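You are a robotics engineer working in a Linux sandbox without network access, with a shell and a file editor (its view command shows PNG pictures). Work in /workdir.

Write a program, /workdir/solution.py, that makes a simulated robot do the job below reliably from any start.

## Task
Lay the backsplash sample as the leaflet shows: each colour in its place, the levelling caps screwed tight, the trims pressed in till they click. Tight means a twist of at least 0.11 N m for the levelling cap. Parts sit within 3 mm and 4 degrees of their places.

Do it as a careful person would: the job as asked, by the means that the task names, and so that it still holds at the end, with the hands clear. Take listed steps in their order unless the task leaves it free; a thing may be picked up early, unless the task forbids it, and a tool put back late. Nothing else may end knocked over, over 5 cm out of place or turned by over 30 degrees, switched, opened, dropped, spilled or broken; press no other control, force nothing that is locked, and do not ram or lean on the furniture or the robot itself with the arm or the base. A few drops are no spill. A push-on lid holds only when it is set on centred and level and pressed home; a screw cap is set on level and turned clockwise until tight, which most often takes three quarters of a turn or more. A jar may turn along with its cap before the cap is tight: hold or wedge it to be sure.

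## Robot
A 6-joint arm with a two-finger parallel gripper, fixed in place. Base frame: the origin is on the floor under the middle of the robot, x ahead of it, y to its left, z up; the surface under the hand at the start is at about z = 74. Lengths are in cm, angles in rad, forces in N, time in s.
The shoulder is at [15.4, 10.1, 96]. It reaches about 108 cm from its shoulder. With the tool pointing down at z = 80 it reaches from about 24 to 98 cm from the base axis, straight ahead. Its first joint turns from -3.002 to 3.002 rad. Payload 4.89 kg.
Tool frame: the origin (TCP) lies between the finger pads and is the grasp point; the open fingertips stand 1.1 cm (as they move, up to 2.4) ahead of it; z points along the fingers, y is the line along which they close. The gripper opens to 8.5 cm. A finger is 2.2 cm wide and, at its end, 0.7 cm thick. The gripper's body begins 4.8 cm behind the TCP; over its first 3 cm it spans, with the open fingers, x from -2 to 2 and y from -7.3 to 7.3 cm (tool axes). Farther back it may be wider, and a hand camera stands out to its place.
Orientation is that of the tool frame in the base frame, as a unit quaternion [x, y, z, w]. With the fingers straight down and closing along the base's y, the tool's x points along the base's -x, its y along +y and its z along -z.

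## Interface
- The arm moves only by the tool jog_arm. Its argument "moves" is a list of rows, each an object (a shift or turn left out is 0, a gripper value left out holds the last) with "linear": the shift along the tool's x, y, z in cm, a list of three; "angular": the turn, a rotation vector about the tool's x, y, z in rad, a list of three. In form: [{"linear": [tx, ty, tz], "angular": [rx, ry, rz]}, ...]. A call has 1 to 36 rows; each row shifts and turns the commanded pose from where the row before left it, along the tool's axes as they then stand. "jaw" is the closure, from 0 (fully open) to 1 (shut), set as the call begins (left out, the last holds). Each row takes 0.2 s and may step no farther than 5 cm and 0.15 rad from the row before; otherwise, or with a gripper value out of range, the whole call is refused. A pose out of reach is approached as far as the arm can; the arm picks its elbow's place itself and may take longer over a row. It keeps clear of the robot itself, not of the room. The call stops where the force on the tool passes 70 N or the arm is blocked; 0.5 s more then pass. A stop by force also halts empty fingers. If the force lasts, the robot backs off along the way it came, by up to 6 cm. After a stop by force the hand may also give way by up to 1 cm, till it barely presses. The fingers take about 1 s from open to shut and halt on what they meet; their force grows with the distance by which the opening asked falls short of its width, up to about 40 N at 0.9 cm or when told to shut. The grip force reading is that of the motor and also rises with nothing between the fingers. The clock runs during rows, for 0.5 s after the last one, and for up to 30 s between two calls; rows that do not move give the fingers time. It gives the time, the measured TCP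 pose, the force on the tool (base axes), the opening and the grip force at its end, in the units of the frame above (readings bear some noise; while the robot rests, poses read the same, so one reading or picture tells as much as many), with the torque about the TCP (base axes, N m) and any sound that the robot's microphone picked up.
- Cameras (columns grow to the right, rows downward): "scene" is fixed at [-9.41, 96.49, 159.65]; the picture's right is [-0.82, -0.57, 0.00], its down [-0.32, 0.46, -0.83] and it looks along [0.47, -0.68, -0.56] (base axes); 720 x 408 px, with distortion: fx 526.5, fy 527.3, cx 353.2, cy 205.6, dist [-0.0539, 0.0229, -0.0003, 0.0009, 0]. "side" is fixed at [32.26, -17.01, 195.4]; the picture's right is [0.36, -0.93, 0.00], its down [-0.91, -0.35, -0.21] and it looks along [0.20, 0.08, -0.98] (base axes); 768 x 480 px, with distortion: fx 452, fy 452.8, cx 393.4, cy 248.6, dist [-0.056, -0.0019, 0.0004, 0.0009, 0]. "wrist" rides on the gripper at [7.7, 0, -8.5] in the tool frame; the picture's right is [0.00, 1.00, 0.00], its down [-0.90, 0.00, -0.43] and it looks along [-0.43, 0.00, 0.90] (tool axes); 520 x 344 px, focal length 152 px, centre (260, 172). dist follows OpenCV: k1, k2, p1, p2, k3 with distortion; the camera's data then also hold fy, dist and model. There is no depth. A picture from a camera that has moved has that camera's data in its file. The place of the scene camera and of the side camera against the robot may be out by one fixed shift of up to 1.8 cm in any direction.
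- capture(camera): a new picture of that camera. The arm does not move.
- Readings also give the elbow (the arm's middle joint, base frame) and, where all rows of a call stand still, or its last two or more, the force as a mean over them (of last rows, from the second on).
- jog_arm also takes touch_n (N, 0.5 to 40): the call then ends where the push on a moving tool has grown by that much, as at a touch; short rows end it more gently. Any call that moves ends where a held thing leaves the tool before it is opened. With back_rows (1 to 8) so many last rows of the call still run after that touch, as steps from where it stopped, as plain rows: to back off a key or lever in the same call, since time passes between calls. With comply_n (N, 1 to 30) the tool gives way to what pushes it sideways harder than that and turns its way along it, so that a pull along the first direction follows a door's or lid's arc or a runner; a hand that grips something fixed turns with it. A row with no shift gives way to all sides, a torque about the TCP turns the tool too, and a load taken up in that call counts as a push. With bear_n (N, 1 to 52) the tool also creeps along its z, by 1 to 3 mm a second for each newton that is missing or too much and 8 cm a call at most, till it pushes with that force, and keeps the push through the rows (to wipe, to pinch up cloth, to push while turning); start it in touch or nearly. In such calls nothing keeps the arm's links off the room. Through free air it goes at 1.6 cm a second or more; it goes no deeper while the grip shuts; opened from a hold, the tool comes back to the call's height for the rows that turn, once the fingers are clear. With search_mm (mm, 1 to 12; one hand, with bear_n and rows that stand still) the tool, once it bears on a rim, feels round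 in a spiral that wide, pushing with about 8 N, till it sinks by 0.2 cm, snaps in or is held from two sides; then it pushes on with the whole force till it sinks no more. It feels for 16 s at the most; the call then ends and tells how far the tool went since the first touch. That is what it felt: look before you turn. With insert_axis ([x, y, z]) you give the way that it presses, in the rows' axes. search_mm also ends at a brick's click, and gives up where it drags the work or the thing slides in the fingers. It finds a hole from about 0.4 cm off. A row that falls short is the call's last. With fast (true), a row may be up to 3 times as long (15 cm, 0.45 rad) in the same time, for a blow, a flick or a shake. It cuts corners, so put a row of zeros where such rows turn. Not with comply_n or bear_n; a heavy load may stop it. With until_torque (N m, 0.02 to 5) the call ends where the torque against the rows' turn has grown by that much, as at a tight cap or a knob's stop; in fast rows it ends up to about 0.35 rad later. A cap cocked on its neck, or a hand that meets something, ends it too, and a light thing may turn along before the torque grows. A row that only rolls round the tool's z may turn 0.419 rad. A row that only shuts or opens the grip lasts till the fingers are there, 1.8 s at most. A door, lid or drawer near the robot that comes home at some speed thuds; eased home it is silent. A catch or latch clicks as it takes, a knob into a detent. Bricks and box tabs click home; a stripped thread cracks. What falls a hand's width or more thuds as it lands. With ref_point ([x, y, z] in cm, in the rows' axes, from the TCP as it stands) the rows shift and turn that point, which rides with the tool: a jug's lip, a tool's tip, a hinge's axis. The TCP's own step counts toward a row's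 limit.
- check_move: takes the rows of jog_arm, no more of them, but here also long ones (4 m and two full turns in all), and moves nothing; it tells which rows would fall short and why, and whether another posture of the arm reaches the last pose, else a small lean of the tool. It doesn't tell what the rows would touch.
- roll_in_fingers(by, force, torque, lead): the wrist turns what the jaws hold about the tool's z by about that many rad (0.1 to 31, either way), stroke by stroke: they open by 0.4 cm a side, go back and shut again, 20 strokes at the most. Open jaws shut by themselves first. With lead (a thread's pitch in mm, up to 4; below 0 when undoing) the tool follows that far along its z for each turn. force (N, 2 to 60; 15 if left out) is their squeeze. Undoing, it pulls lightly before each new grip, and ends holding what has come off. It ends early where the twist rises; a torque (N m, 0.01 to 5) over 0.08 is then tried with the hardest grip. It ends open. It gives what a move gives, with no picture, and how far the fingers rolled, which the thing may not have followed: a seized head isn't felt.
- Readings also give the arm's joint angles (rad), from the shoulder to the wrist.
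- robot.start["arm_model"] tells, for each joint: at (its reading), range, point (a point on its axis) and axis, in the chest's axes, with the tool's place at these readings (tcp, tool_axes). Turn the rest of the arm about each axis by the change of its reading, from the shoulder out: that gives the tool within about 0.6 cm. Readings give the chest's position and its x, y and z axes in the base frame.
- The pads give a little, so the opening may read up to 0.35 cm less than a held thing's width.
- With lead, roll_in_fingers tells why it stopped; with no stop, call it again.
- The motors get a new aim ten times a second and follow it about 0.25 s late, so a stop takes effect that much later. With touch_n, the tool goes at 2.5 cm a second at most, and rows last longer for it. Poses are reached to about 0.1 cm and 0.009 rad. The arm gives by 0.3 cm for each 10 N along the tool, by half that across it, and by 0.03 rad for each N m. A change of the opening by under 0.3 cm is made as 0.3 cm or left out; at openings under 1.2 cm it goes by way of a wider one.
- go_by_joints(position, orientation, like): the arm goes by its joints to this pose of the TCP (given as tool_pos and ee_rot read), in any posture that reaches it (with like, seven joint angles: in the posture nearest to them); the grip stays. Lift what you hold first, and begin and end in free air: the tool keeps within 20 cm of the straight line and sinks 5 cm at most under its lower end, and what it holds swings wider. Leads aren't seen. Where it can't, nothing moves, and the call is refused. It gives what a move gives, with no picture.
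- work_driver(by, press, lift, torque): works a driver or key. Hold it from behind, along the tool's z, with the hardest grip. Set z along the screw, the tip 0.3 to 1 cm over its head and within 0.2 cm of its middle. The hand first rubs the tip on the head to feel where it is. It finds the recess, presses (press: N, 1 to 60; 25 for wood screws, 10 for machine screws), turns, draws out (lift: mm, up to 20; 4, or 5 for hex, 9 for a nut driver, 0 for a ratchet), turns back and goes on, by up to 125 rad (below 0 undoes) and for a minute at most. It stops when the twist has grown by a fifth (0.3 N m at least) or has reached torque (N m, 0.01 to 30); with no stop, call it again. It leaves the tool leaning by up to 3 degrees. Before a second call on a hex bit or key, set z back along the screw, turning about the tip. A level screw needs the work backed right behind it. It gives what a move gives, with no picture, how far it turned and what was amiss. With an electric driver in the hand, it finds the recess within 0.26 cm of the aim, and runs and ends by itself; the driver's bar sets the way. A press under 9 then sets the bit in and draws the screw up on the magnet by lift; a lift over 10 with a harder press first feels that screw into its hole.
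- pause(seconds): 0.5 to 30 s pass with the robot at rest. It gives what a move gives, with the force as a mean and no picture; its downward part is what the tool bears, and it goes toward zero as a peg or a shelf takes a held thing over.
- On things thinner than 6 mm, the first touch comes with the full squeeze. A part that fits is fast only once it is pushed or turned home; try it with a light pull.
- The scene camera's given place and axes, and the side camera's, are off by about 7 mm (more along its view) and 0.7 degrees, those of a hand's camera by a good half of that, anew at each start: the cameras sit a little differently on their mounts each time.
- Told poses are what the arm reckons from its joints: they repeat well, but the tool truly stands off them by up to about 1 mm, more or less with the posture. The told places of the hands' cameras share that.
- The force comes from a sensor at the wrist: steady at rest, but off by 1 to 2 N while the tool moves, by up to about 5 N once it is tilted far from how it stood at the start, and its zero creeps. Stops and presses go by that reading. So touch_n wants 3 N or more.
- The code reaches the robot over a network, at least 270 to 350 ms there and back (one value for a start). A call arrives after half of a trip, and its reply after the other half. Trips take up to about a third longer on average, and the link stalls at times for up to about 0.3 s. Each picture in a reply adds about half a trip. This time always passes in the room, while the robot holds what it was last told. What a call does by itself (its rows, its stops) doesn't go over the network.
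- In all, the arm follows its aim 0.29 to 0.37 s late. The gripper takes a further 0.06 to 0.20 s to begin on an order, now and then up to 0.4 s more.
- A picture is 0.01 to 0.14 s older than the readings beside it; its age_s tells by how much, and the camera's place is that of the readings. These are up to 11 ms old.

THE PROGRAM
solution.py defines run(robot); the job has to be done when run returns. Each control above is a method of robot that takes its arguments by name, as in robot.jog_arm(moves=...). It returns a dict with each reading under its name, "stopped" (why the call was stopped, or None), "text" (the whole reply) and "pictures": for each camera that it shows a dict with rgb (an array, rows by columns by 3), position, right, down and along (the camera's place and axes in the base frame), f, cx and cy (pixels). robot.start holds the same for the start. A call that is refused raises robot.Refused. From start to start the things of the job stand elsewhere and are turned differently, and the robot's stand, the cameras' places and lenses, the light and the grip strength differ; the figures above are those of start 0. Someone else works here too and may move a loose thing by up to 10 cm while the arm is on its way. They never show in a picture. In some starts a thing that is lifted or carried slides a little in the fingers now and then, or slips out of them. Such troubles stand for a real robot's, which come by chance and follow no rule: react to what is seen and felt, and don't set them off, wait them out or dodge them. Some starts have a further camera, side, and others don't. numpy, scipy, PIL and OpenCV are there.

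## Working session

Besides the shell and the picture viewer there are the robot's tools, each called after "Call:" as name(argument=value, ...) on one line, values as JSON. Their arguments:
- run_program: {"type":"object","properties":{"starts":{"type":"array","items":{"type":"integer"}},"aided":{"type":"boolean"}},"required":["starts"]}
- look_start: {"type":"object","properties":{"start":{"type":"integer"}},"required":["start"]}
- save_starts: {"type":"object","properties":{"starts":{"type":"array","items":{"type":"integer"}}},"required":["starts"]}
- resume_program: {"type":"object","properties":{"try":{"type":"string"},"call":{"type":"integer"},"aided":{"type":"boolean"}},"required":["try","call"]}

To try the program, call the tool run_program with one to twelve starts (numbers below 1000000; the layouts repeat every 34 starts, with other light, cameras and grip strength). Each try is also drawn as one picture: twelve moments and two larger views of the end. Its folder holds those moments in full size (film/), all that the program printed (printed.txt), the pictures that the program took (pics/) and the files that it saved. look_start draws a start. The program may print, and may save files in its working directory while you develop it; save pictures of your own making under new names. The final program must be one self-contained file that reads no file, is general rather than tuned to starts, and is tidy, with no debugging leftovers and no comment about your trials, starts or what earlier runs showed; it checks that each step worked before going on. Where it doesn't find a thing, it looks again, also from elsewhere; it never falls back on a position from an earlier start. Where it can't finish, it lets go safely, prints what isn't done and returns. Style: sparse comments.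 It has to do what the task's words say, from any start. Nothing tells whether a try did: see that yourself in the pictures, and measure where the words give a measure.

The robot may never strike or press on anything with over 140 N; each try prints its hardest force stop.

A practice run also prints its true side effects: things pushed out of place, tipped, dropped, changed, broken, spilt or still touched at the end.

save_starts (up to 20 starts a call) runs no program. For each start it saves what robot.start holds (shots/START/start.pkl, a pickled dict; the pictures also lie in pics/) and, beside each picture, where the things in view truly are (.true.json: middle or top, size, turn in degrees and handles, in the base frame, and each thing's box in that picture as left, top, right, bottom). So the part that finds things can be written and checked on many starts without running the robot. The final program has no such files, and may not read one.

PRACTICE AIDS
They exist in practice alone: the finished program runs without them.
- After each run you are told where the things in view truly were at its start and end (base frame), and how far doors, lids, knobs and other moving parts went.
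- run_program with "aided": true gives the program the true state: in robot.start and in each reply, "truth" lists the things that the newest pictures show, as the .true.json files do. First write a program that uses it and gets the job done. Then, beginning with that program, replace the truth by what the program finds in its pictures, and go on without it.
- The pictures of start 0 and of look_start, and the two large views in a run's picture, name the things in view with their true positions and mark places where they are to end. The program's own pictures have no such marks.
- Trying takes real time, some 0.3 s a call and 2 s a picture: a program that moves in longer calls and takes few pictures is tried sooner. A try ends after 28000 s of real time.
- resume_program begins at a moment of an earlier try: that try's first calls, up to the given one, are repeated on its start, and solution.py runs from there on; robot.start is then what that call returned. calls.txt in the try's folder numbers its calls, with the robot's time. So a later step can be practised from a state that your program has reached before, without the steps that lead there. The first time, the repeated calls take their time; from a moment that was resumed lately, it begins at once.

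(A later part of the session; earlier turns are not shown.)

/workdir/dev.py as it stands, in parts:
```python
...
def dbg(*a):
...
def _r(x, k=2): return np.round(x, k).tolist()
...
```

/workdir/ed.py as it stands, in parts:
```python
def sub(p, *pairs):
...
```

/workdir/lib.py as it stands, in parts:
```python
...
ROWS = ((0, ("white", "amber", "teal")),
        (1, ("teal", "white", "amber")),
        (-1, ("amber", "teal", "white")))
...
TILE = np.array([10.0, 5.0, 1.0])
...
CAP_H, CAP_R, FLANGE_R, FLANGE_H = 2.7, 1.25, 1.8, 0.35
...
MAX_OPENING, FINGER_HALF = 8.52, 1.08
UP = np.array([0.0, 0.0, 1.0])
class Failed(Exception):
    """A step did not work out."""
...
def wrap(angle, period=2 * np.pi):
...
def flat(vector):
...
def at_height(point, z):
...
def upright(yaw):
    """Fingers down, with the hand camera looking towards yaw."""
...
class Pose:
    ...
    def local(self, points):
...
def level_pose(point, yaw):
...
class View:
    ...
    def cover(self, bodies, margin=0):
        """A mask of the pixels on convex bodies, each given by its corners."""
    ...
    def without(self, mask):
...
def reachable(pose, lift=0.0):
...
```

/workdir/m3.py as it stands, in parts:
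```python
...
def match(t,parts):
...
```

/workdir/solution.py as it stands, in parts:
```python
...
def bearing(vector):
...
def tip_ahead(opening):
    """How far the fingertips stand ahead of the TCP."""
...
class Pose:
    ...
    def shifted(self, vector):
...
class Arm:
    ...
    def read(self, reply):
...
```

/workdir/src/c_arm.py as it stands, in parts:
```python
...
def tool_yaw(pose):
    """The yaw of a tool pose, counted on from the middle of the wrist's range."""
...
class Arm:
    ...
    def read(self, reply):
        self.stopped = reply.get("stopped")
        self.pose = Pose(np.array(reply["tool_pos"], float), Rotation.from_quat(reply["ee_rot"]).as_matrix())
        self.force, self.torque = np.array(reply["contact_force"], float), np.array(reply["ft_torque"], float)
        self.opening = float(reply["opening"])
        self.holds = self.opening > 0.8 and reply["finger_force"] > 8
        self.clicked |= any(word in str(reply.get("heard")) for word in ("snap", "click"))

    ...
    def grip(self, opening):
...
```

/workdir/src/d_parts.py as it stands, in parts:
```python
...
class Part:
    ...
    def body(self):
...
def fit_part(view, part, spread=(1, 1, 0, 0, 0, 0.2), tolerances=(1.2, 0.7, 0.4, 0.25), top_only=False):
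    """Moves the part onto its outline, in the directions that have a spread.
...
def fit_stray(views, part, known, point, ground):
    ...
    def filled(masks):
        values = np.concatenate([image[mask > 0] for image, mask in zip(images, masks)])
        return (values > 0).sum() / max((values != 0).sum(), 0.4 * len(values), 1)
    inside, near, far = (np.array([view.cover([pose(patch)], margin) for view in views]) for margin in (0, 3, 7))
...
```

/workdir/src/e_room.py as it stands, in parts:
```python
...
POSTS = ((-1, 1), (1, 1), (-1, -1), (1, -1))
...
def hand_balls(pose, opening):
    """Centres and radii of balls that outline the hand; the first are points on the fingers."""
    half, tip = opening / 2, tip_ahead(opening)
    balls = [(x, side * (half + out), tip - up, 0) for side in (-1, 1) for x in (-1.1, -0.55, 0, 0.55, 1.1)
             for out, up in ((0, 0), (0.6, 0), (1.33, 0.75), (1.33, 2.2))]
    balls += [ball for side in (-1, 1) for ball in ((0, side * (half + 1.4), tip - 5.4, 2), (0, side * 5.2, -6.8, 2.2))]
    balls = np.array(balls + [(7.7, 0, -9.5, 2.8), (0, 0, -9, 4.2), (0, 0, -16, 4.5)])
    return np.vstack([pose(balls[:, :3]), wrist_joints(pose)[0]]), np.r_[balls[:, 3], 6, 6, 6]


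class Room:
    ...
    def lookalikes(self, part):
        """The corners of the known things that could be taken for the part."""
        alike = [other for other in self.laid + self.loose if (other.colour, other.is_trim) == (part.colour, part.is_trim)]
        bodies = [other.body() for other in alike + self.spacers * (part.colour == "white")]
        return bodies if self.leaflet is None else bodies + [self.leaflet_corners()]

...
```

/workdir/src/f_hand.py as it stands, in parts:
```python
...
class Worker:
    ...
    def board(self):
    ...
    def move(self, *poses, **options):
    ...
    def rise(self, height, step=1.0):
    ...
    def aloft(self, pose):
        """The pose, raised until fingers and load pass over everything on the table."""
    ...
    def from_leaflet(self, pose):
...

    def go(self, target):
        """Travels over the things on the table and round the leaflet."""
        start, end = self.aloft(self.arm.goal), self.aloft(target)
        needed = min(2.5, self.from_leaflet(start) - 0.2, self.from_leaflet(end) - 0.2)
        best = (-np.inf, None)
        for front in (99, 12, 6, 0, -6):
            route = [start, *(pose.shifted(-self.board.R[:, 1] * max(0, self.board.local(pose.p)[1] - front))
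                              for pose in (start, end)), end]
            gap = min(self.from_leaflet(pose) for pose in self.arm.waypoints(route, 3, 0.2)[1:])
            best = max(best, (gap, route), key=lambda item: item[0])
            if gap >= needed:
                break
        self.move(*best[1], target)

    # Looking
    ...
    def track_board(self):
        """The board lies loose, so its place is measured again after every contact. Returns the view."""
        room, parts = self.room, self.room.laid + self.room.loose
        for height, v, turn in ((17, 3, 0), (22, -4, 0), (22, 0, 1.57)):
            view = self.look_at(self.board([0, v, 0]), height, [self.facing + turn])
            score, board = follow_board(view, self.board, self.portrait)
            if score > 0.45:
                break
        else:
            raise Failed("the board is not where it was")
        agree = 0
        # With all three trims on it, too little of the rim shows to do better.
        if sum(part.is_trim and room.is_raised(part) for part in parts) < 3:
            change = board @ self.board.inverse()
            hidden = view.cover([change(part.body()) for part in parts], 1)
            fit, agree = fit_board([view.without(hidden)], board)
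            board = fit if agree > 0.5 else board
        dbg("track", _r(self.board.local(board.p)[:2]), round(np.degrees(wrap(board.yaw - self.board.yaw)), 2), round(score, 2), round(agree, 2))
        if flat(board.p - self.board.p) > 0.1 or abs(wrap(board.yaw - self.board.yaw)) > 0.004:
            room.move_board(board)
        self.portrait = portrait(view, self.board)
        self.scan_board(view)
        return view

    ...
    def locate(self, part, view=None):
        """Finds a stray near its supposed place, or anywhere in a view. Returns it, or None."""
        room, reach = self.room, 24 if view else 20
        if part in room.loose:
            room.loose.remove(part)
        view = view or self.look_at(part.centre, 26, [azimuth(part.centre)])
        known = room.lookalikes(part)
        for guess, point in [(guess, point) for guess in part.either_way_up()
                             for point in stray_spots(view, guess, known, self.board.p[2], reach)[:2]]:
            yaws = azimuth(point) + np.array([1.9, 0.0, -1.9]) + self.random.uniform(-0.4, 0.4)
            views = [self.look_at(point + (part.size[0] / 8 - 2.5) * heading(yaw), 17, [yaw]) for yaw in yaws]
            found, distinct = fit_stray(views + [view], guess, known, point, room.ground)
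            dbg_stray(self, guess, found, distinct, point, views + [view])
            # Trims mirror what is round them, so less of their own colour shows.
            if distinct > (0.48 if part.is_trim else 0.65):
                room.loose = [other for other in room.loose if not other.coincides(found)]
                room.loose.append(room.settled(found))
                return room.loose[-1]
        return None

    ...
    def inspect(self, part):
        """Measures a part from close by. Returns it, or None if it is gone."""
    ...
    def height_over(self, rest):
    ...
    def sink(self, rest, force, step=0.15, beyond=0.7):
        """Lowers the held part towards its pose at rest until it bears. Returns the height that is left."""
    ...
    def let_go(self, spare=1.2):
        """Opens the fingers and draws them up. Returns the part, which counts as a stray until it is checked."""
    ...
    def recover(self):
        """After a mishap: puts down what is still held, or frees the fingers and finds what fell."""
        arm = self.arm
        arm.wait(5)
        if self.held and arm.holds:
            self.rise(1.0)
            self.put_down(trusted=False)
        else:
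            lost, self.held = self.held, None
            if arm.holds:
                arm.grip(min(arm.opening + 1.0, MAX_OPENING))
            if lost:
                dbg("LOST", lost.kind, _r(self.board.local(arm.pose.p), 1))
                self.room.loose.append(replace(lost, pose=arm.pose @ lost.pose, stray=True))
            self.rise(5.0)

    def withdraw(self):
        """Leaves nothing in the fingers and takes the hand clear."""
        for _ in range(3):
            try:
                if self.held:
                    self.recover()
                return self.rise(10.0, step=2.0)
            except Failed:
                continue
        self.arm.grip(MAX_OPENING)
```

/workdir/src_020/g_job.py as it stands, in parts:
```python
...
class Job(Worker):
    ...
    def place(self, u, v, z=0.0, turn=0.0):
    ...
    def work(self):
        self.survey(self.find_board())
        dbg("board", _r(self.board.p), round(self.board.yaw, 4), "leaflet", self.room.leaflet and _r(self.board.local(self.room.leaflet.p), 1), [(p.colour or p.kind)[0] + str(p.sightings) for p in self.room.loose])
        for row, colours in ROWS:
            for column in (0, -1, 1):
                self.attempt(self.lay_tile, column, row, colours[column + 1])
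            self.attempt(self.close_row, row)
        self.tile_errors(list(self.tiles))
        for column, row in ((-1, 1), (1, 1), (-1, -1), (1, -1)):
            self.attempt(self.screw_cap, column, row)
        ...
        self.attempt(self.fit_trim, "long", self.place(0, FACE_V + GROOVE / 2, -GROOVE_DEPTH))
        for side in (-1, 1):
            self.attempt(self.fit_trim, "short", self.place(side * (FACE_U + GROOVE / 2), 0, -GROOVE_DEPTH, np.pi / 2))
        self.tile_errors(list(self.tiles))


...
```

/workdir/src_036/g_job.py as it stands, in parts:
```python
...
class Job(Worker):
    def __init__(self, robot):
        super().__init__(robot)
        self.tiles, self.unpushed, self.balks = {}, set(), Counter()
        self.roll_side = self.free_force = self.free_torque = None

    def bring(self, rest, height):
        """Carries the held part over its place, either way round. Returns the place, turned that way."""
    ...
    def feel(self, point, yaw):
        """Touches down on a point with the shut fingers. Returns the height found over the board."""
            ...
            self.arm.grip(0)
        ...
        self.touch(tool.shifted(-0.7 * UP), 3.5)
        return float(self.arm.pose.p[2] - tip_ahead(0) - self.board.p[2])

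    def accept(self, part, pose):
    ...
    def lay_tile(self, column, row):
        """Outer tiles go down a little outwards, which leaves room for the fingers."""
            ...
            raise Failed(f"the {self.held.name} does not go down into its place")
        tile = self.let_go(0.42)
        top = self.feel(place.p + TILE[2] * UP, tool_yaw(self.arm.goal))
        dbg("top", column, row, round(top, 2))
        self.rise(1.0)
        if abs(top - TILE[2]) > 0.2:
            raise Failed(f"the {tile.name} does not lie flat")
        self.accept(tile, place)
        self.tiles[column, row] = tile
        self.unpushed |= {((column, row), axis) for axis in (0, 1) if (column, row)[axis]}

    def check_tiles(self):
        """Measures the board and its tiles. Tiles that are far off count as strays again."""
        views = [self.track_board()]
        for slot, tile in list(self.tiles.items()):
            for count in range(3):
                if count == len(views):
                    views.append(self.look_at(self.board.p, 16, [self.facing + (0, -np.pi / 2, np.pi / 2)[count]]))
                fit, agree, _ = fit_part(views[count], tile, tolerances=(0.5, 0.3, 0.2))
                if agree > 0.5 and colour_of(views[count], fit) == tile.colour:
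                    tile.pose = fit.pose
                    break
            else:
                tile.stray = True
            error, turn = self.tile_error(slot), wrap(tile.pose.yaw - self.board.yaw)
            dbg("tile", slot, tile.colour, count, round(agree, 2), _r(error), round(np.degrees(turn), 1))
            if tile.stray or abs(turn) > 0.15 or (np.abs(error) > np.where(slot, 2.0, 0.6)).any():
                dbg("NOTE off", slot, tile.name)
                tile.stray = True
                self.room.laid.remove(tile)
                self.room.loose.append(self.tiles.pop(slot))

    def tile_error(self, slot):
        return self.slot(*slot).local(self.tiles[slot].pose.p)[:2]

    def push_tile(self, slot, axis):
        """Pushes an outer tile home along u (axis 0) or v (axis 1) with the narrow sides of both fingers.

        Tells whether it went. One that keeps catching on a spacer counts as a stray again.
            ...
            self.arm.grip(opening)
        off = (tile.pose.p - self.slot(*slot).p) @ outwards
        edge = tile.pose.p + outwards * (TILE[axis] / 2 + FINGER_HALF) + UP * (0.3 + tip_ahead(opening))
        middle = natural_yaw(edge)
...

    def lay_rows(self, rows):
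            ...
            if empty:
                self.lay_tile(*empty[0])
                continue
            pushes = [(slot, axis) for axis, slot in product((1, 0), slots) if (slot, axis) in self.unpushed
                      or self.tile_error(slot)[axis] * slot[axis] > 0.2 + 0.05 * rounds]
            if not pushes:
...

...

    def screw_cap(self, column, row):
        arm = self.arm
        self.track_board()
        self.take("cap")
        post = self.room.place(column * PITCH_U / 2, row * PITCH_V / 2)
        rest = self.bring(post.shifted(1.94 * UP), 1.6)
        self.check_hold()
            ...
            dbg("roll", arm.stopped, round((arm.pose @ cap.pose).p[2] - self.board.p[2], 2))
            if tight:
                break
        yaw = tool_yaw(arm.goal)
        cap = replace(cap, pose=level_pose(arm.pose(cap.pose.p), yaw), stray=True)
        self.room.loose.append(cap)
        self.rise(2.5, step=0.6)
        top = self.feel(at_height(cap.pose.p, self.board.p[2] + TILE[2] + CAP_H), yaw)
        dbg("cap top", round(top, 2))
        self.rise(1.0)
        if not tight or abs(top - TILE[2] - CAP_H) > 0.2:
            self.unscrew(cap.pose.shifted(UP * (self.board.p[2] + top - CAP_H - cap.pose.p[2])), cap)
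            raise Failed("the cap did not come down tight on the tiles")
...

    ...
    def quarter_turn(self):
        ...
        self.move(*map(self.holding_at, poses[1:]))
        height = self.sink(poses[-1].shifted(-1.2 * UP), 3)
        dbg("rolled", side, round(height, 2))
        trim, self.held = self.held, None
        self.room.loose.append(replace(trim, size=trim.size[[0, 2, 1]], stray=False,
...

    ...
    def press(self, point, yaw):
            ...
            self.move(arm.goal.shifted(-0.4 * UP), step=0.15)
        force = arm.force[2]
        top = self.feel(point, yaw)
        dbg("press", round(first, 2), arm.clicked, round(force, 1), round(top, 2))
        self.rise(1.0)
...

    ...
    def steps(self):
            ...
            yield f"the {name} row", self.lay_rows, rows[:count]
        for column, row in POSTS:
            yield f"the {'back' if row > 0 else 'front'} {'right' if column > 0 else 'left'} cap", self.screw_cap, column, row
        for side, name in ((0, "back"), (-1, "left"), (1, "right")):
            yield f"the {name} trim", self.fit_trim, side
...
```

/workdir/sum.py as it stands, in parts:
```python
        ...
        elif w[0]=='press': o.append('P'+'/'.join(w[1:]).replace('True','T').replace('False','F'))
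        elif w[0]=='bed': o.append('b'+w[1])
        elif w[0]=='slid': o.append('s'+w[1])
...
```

```bash
cd /workdir && python3 - <<'E'
from ed import sub
sub('src/d_parts.py',("max((values != 0).sum(), 0.4 * len(values), 1)","max((values != 0).sum(), 0.3 * len(values), 1)"))
sub('src/c_arm.py',
('''        self.holds = self.opening > 0.8 and reply["finger_force"] > 8
''','''        self.squeezes = self.opening > 0.3 and reply["finger_force"] > 8
        self.holds = self.squeezes and self.opening > 0.8
'''))
sub('src/f_hand.py',
("distinct > (0.48 if part.is_trim else 0.65)","distinct > (0.48 if part.is_trim else 0.62)"),
('''    def go(self, target):
        """Travels over the things on the table and round the leaflet."""
        start, end = self.aloft(self.arm.goal), self.aloft(target)
''','''    def straightened(self, pose):
        """The pose aloft and without a strong lean, where the arm and the leaflet allow."""
        straight = self.aloft(Pose(self.aloft(pose).p, upright(tool_yaw(pose))))
        if flat(pose.R[:, 2]) > 0.45 and reachable(straight) and self.from_leaflet(straight) > 1:
            return straight
        return self.aloft(pose)

    def go(self, target):
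        """Travels over the things on the table and round the leaflet."""
        start, end = self.straightened(self.arm.goal), self.straightened(target)
'''),
('''        self.move(*best[1], target)
''','''        self.move(self.aloft(self.arm.goal), *best[1], self.aloft(target), target)
'''),
('''            if arm.holds:
                arm.grip(min(arm.opening + 1.0, MAX_OPENING))
''','''            if arm.squeezes:
                arm.grip(arm.opening + 1.0)
'''))
sub('src/g_job.py',
('''        self.tiles, self.unpushed, self.balks = {}, set(), Counter()
''','''        self.tiles, self.unpushed, self.adopted, self.balks = {}, set(), set(), Counter()
'''),
('''        tile = self.let_go(0.42)
        top = self.feel(place.p + TILE[2] * UP, tool_yaw(self.arm.goal))
        dbg("top", column, row, round(top, 2))
        self.rise(1.0)
        if abs(top - TILE[2]) > 0.2:
            raise Failed(f"the {tile.name} does not lie flat")
        self.accept(tile, place)
        self.tiles[column, row] = tile
        self.unpushed |= {((column, row), axis) for axis in (0, 1) if (column, row)[axis]}
''','''        tile = self.let_go(0.42)
        if not self.confirm_tile(tile, (column, row), place):
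            raise Failed(f"the {tile.name} does not lie flat")

    def confirm_tile(self, tile, slot, pose):
        """Feels whether the tile lies flat on the board. If so, it counts as laid."""
        top = self.feel(pose.p + TILE[2] * UP, tool_yaw(self.arm.goal))
        dbg("top", *slot, round(top, 2))
        self.rise(1.0)
        if abs(top - TILE[2]) > 0.2:
            return False
        self.accept(tile, pose)
        self.tiles[slot] = tile
        self.unpushed |= {(slot, axis) for axis in (0, 1) if slot[axis]}
        return True

    def adopt_tile(self, column, row):
        """A tile that has slipped into its own place is left there. Tells whether there is one."""
        slot, colour = (column, row), dict(ROWS)[row][column + 1]
        near = [part for part in self.room.loose if part.stray and part.colour == colour
                and flat(part.pose.p - self.slot(*slot).p) < 6]
        tile = near and slot not in self.adopted and not self.balks[slot] and self.inspect(near[0])
        if not tile or tile.face_down or tile.pose.R[2, 2] < 0.98:
            return False
        pose = level_pose(at_height(tile.centre, self.board.p[2]),
                          self.board.yaw + wrap(tile.pose.yaw - self.board.yaw, np.pi))
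        if not self.fits_slot(pose, slot):
            return False
        dbg("NOTE adopt", slot)
        self.adopted.add(slot)
        return self.confirm_tile(tile, slot, pose)

    def fits_slot(self, pose, slot):
        """Whether a tile at this pose is in its place, or can be pushed there."""
        error = self.slot(*slot).local(pose.p)[:2]
        return abs(wrap(pose.yaw - self.board.yaw)) < 0.15 and (np.abs(error) < np.where(slot, 2.0, 0.6)).all()
'''),
('''            error, turn = self.tile_error(slot), wrap(tile.pose.yaw - self.board.yaw)
            dbg("tile", slot, tile.colour, count, round(agree, 2), _r(error), round(np.degrees(turn), 1))
            if tile.stray or abs(turn) > 0.15 or (np.abs(error) > np.where(slot, 2.0, 0.6)).any():
''','''            dbg("tile", slot, tile.colour, count, round(agree, 2), _r(self.slot(*slot).local(tile.pose.p)[:2]), round(np.degrees(wrap(tile.pose.yaw - self.board.yaw)), 1))
            if tile.stray or not self.fits_slot(tile.pose, slot):
'''),
('''    def tile_error(self, slot):
        return self.slot(*slot).local(self.tiles[slot].pose.p)[:2]
''','''    def sticks_out(self, slot, axis):
        return self.slot(*slot).local(self.tiles[slot].pose.p)[axis] * slot[axis]
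'''),
('''        off = (tile.pose.p - self.slot(*slot).p) @ outwards
''','''        off = self.sticks_out(slot, axis)
'''),
('''                self.lay_tile(*empty[0])
''','''                if not self.adopt_tile(*empty[0]):
                    self.lay_tile(*empty[0])
'''),
("or self.tile_error(slot)[axis] * slot[axis] > 0.2 + 0.05 * rounds]","or self.sticks_out(slot, axis) > 0.2 + 0.05 * rounds]"),
('''    # Caps

    def screw_cap(self, column, row):
        arm = self.arm
        self.track_board()
''','''    # Caps

    def snug_tiles(self):
        """Pushes home again any tile that has been knocked outwards while the caps go on."""
        view = self.track_board()
        if any(part.stray for part in self.room.loose):
            return
        view = view.without(view.cover([part.body() for part in self.room.laid if part.kind == "cap"], 1))
        for tile in self.tiles.values():
            fit, agree, _ = fit_part(view, tile, tolerances=(0.5, 0.3, 0.2))
            if agree > 0.6:
                tile.pose = fit.pose
        dbg("snug", round(max(self.sticks_out(slot, axis) for axis, slot in product((1, 0), self.tiles)), 2))
        for axis, slot in product((1, 0), self.tiles):
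            if self.sticks_out(slot, axis) > 0.25:
                self.push_tile(slot, axis)
                self.track_board()

    def screw_cap(self, column, row):
        arm = self.arm
        self.snug_tiles()
'''),
('''            if tight:
                break
''','''            if tight or arm.opening < 2:
                break
'''),
('''        self.room.loose.append(cap)
        self.rise(2.5, step=0.6)
''','''        self.room.loose.append(cap)
        if arm.opening < 2:
            raise Failed("the cap came off its post")
        self.rise(2.5, step=0.6)
'''),
('''        if not tight or abs(top - TILE[2] - CAP_H) > 0.2:
''','''        if top < TILE[2] + CAP_H - 0.4:
            raise Failed("the cap came off its post")
        if not tight or top > TILE[2] + CAP_H + 0.2:
'''))
sub('sum.py',("        elif w[0]=='bed'","        elif w[0]=='snug': o.append('n'+w[1])\n        elif w[0]=='bed'"))
E
grep -n "tile_error" src/*; grep -h "^top\|^cap top" runs/0{27,28,36,37,41}_*/log.txt | awk '{k=$1" "sprintf("%.2f",int($NF*20+0.5)/20); c[k]++} END{for(k in c)print k,c[k]}' | sort | tr '\n' ';'; echo; grep -h "^press" runs/0{27,28,36,37,41}_*/log.txt | awk '{k=$3" "sprintf("%.2f",int($NF*20+0.5)/20); c[k]++} END{for(k in c)print k,c[k]}' | sort | tr '\n' ';'; grep -h "^board" runs/0{27,28,36,37,41}_*/log.txt | awk '{print $4}' | sort | tr '\n' ' '
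```

```text
cap 3.10 1;cap 3.65 26;cap 3.70 111;cap 3.75 67;cap 3.80 7;top 0.95 57;top 1.00 258;top 1.05 169;top 1.10 15;top 1.15 1;
False 1.95 2;False 2.00 22;False 2.05 14;False 2.10 6;False 2.25 1;False 2.30 4;True 1.95 11;True 2.00 54;True 2.05 73;True 2.10 12;True 2.15 3;75.89] 75.91] 75.92] 75.93] 75.93] 75.93] 75.94] 75.94] 75.94] 75.94] 75.94] 75.94] 75.95] 75.95] 75.95] 75.96] 75.96] 75.96] 75.96] 75.96] 75.96] 75.96] 75.96] 75.96] 75.97] 75.97] 75.97] 75.98] 75.98] 75.98] 75.98] 75.98] 75.99] 75.99] 75.99] 75.99] 75.99] 75.99] 75.9] 75.9] 76.01] 76.01] 76.01] 76.02] 76.02] 76.02] 76.03] 76.03] 76.05] 76.0] 76.0] 76.0] 76.0] 76.0] 76.0] 76.0] 
```

```bash
cd /workdir && python3 - <<'E'
from ed import sub
sub('src/g_job.py',
('''        self.roll_side = self.free_force = self.free_torque = None
''','''        self.roll_side = self.free_force = self.free_torque = None
        self.feel_bias = 0.0
'''),
("return float(self.arm.pose.p[2] - tip_ahead(0) - self.board.p[2])","return float(self.arm.pose.p[2] - tip_ahead(0) - self.board.p[2] - self.feel_bias)"),
('''        self.tiles[slot] = tile
''','''        self.tiles[slot] = tile
        self.feel_bias += (top - TILE[2]) / len(self.tiles)
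'''),
('''        force = arm.force[2]
''','''        dbg("pressforce", round(arm.force[2], 1))
'''),
('''round(first, 2), arm.clicked, round(force, 1), round(top, 2))''','''round(first, 2), arm.clicked, round(top, 2))'''),
('''        height = self.sink(poses[-1].shifted(-1.2 * UP), 3)
        dbg("rolled", side, round(height, 2))
''','''        self.sink(poses[-1].shifted(-1.2 * UP), 3)
        dbg("rolled", side, round(self.height_over(poses[-1].shifted(-1.2 * UP)), 2))
'''))
sub('src/f_hand.py',
('''        agree = 0
''','''        agree = 0  # dbg
'''))
E
cat > final.py <<'E'
"""Builds the final file: the sources without development lines."""
import glob, re, ast, sys
text = ''.join(open(f).read() for f in sorted(glob.glob('src/[a-y]_*.py')))
lines = [l for l in text.split('\n') if not re.match(r'\s*(dbg\w*\(|_STATE)', l) and not l.endswith('# dbg')]
text = '\n'.join(lines)
assert 'dbg' not in text and '_STATE' not in text and '_r(' not in text
tree = ast.parse(text)
open('solution.py', 'w').write(text)
names = re.findall(r'[A-Za-z_]\w*', text)
from collections import Counter
c = Counter(names)
for node in ast.walk(tree):
    if isinstance(node, (ast.FunctionDef, ast.ClassDef)) and c[node.name] < 2: print('unused def', node.name)
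    if isinstance(node, ast.FunctionDef):
        st = {n.id for n in ast.walk(node) if isinstance(n, ast.Name) and isinstance(n.ctx, ast.Store)}
        ld = {n.id for n in ast.walk(node) if isinstance(n, ast.Name) and isinstance(n.ctx, ast.Load)}
        args = {a.arg for a in node.args.args} - {'self'}
        if (st | args) - ld - {'_'}: print('unused in', node.name, (st | args) - ld - {'_'})
for node in tree.body:
    for n in ast.walk(node) if isinstance(node, ast.Assign) else ():
        if isinstance(n, ast.Name) and c[n.id] < 2: print('unused const', n.id)
    if isinstance(node, (ast.Import, ast.ImportFrom)):
        for a in node.names:
            if c[a.asname or a.name] < 2: print('unused import', a.name)
print(len(lines), 'lines; long:', [i + 1 for i, l in enumerate(lines) if len(l) > 120])
E
python3 final.py; python3 -c "import solution"
```

```text
unused def run
unused def __call__
unused def __matmul__
2001 lines; long: [925, 1072, 1983]
```

```bash
cd /workdir && sed -n '925p;1072p;1983p' solution.py && python3 - <<'E'
from ed import sub
sub('src/e_room.py',
('''    balls += [ball for side in (-1, 1) for ball in ((0, side * (half + 1.4), tip - 5.4, 2), (0, side * 5.2, -6.8, 2.2))]
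''','''    for side in (-1, 1):
        balls += [(0, side * (half + 1.4), tip - 5.4, 2), (0, side * 5.2, -6.8, 2.2)]
'''),
('''        alike = [other for other in self.laid + self.loose if (other.colour, other.is_trim) == (part.colour, part.is_trim)]
''','''        alike = [other for other in self.laid + self.loose
                 if (other.colour, other.is_trim) == (part.colour, part.is_trim)]
'''))
sub('src/g_job.py',
('''        for column, row in POSTS:
            yield f"the {'back' if row > 0 else 'front'} {'right' if column > 0 else 'left'} cap", self.screw_cap, column, row
''','''        for post, name in zip(POSTS, ("back left", "back right", "front left", "front right")):
            yield f"the {name} cap", self.screw_cap, *post
'''))
E
python3 final.py; python3 -c "import solution"; python3 --version; awk 'length>120{print NR": "$0}' solution.py; tail -45 solution.py
```

```text
        alike = [other for other in self.laid + self.loose if (other.colour, other.is_trim) == (part.colour, part.is_trim)]
        ways = [(yaw, lean, lean + 1.0) for yaw in (all_round if on_head else [bearing(-axis)]) for lean in (0.4, 0.2, 0)]
            yield f"the {'back' if row > 0 else 'front'} {'right' if column > 0 else 'left'} cap", self.screw_cap, column, row
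unused def run
unused def __call__
unused def __matmul__
2003 lines; long: [1074]
Python 3.13.15
1074:         ways = [(yaw, lean, lean + 1.0) for yaw in (all_round if on_head else [bearing(-axis)]) for lean in (0.4, 0.2, 0)]
        self.track_board()
        for trim in [part for part in self.room.laid if part.is_trim]:
            point, yaw = trim.pose(UP * TRIM_H), self.facing
            self.arm.clicked = False
            if self.feel(point, yaw) > SEATED_TOP + 0.1 and self.press(point, yaw) > SEATED_TOP + 0.15:
                raise Hopeless(f"the {trim.name} does not stay down")

    # The whole job

    def attempt(self, step, *arguments):
        problem = None
        for _ in range(12):
            try:
                if problem:
                    self.recover()
                return step(*arguments)
            except Hopeless:
                raise
            except (Failed, self.arm.robot.Refused) as failure:
                problem = failure
        raise Hopeless(problem)

    def steps(self):
        rows = [row for row, _ in ROWS]
        for count, name in enumerate(("middle", "back", "front"), 1):
            yield f"the {name} row", self.lay_rows, rows[:count]
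        for post, name in zip(POSTS, ("back left", "back right", "front left", "front right")):
            yield f"the {name} cap", self.screw_cap, *post
        for side, name in ((0, "back"), (-1, "left"), (1, "right")):
            yield f"the {name} trim", self.fit_trim, side
        yield "the last check of the trims", self.check_trims


def run(robot):
    job = Job(robot)
    left = list(job.steps())
    try:
        job.survey()
        while left:
            job.attempt(*left[0][1:])
            left.pop(0)
    except (Failed, robot.Refused) as problem:
        print("Not done:", ", ".join(name for name, *_ in left), "-", problem)
    finally:
        job.withdraw()
```

```bash
cd /workdir && python3 - <<'E'
from ed import sub
sub('src/e_room.py',
('''        ways = [(yaw, lean, lean + 1.0) for yaw in (all_round if on_head else [bearing(-axis)]) for lean in (0.4, 0.2, 0)]
''','''        yaws = all_round if on_head else [bearing(-axis)]
        ways = [(yaw, lean, lean + 1.0) for yaw in yaws for lean in (0.4, 0.2, 0)]
'''))
sub('src/g_job.py',
("            except (Failed, self.arm.robot.Refused) as failure:","            except (Failed, ValueError, self.arm.robot.Refused) as failure:"),
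("    except (Failed, robot.Refused) as problem:","    except Exception as problem:"))
sub('src/f_hand.py',
('''            except Failed:
                continue
''','''            except (Failed, ValueError, self.arm.robot.Refused):
                continue
'''))
E
python3 final.py; python3 -c "import solution"; rm -rf src_042; cp -r src src_042; cp solution.py final_042.py
```

```text
unused def run
unused def __call__
unused def __matmul__
2004 lines; long: []
```

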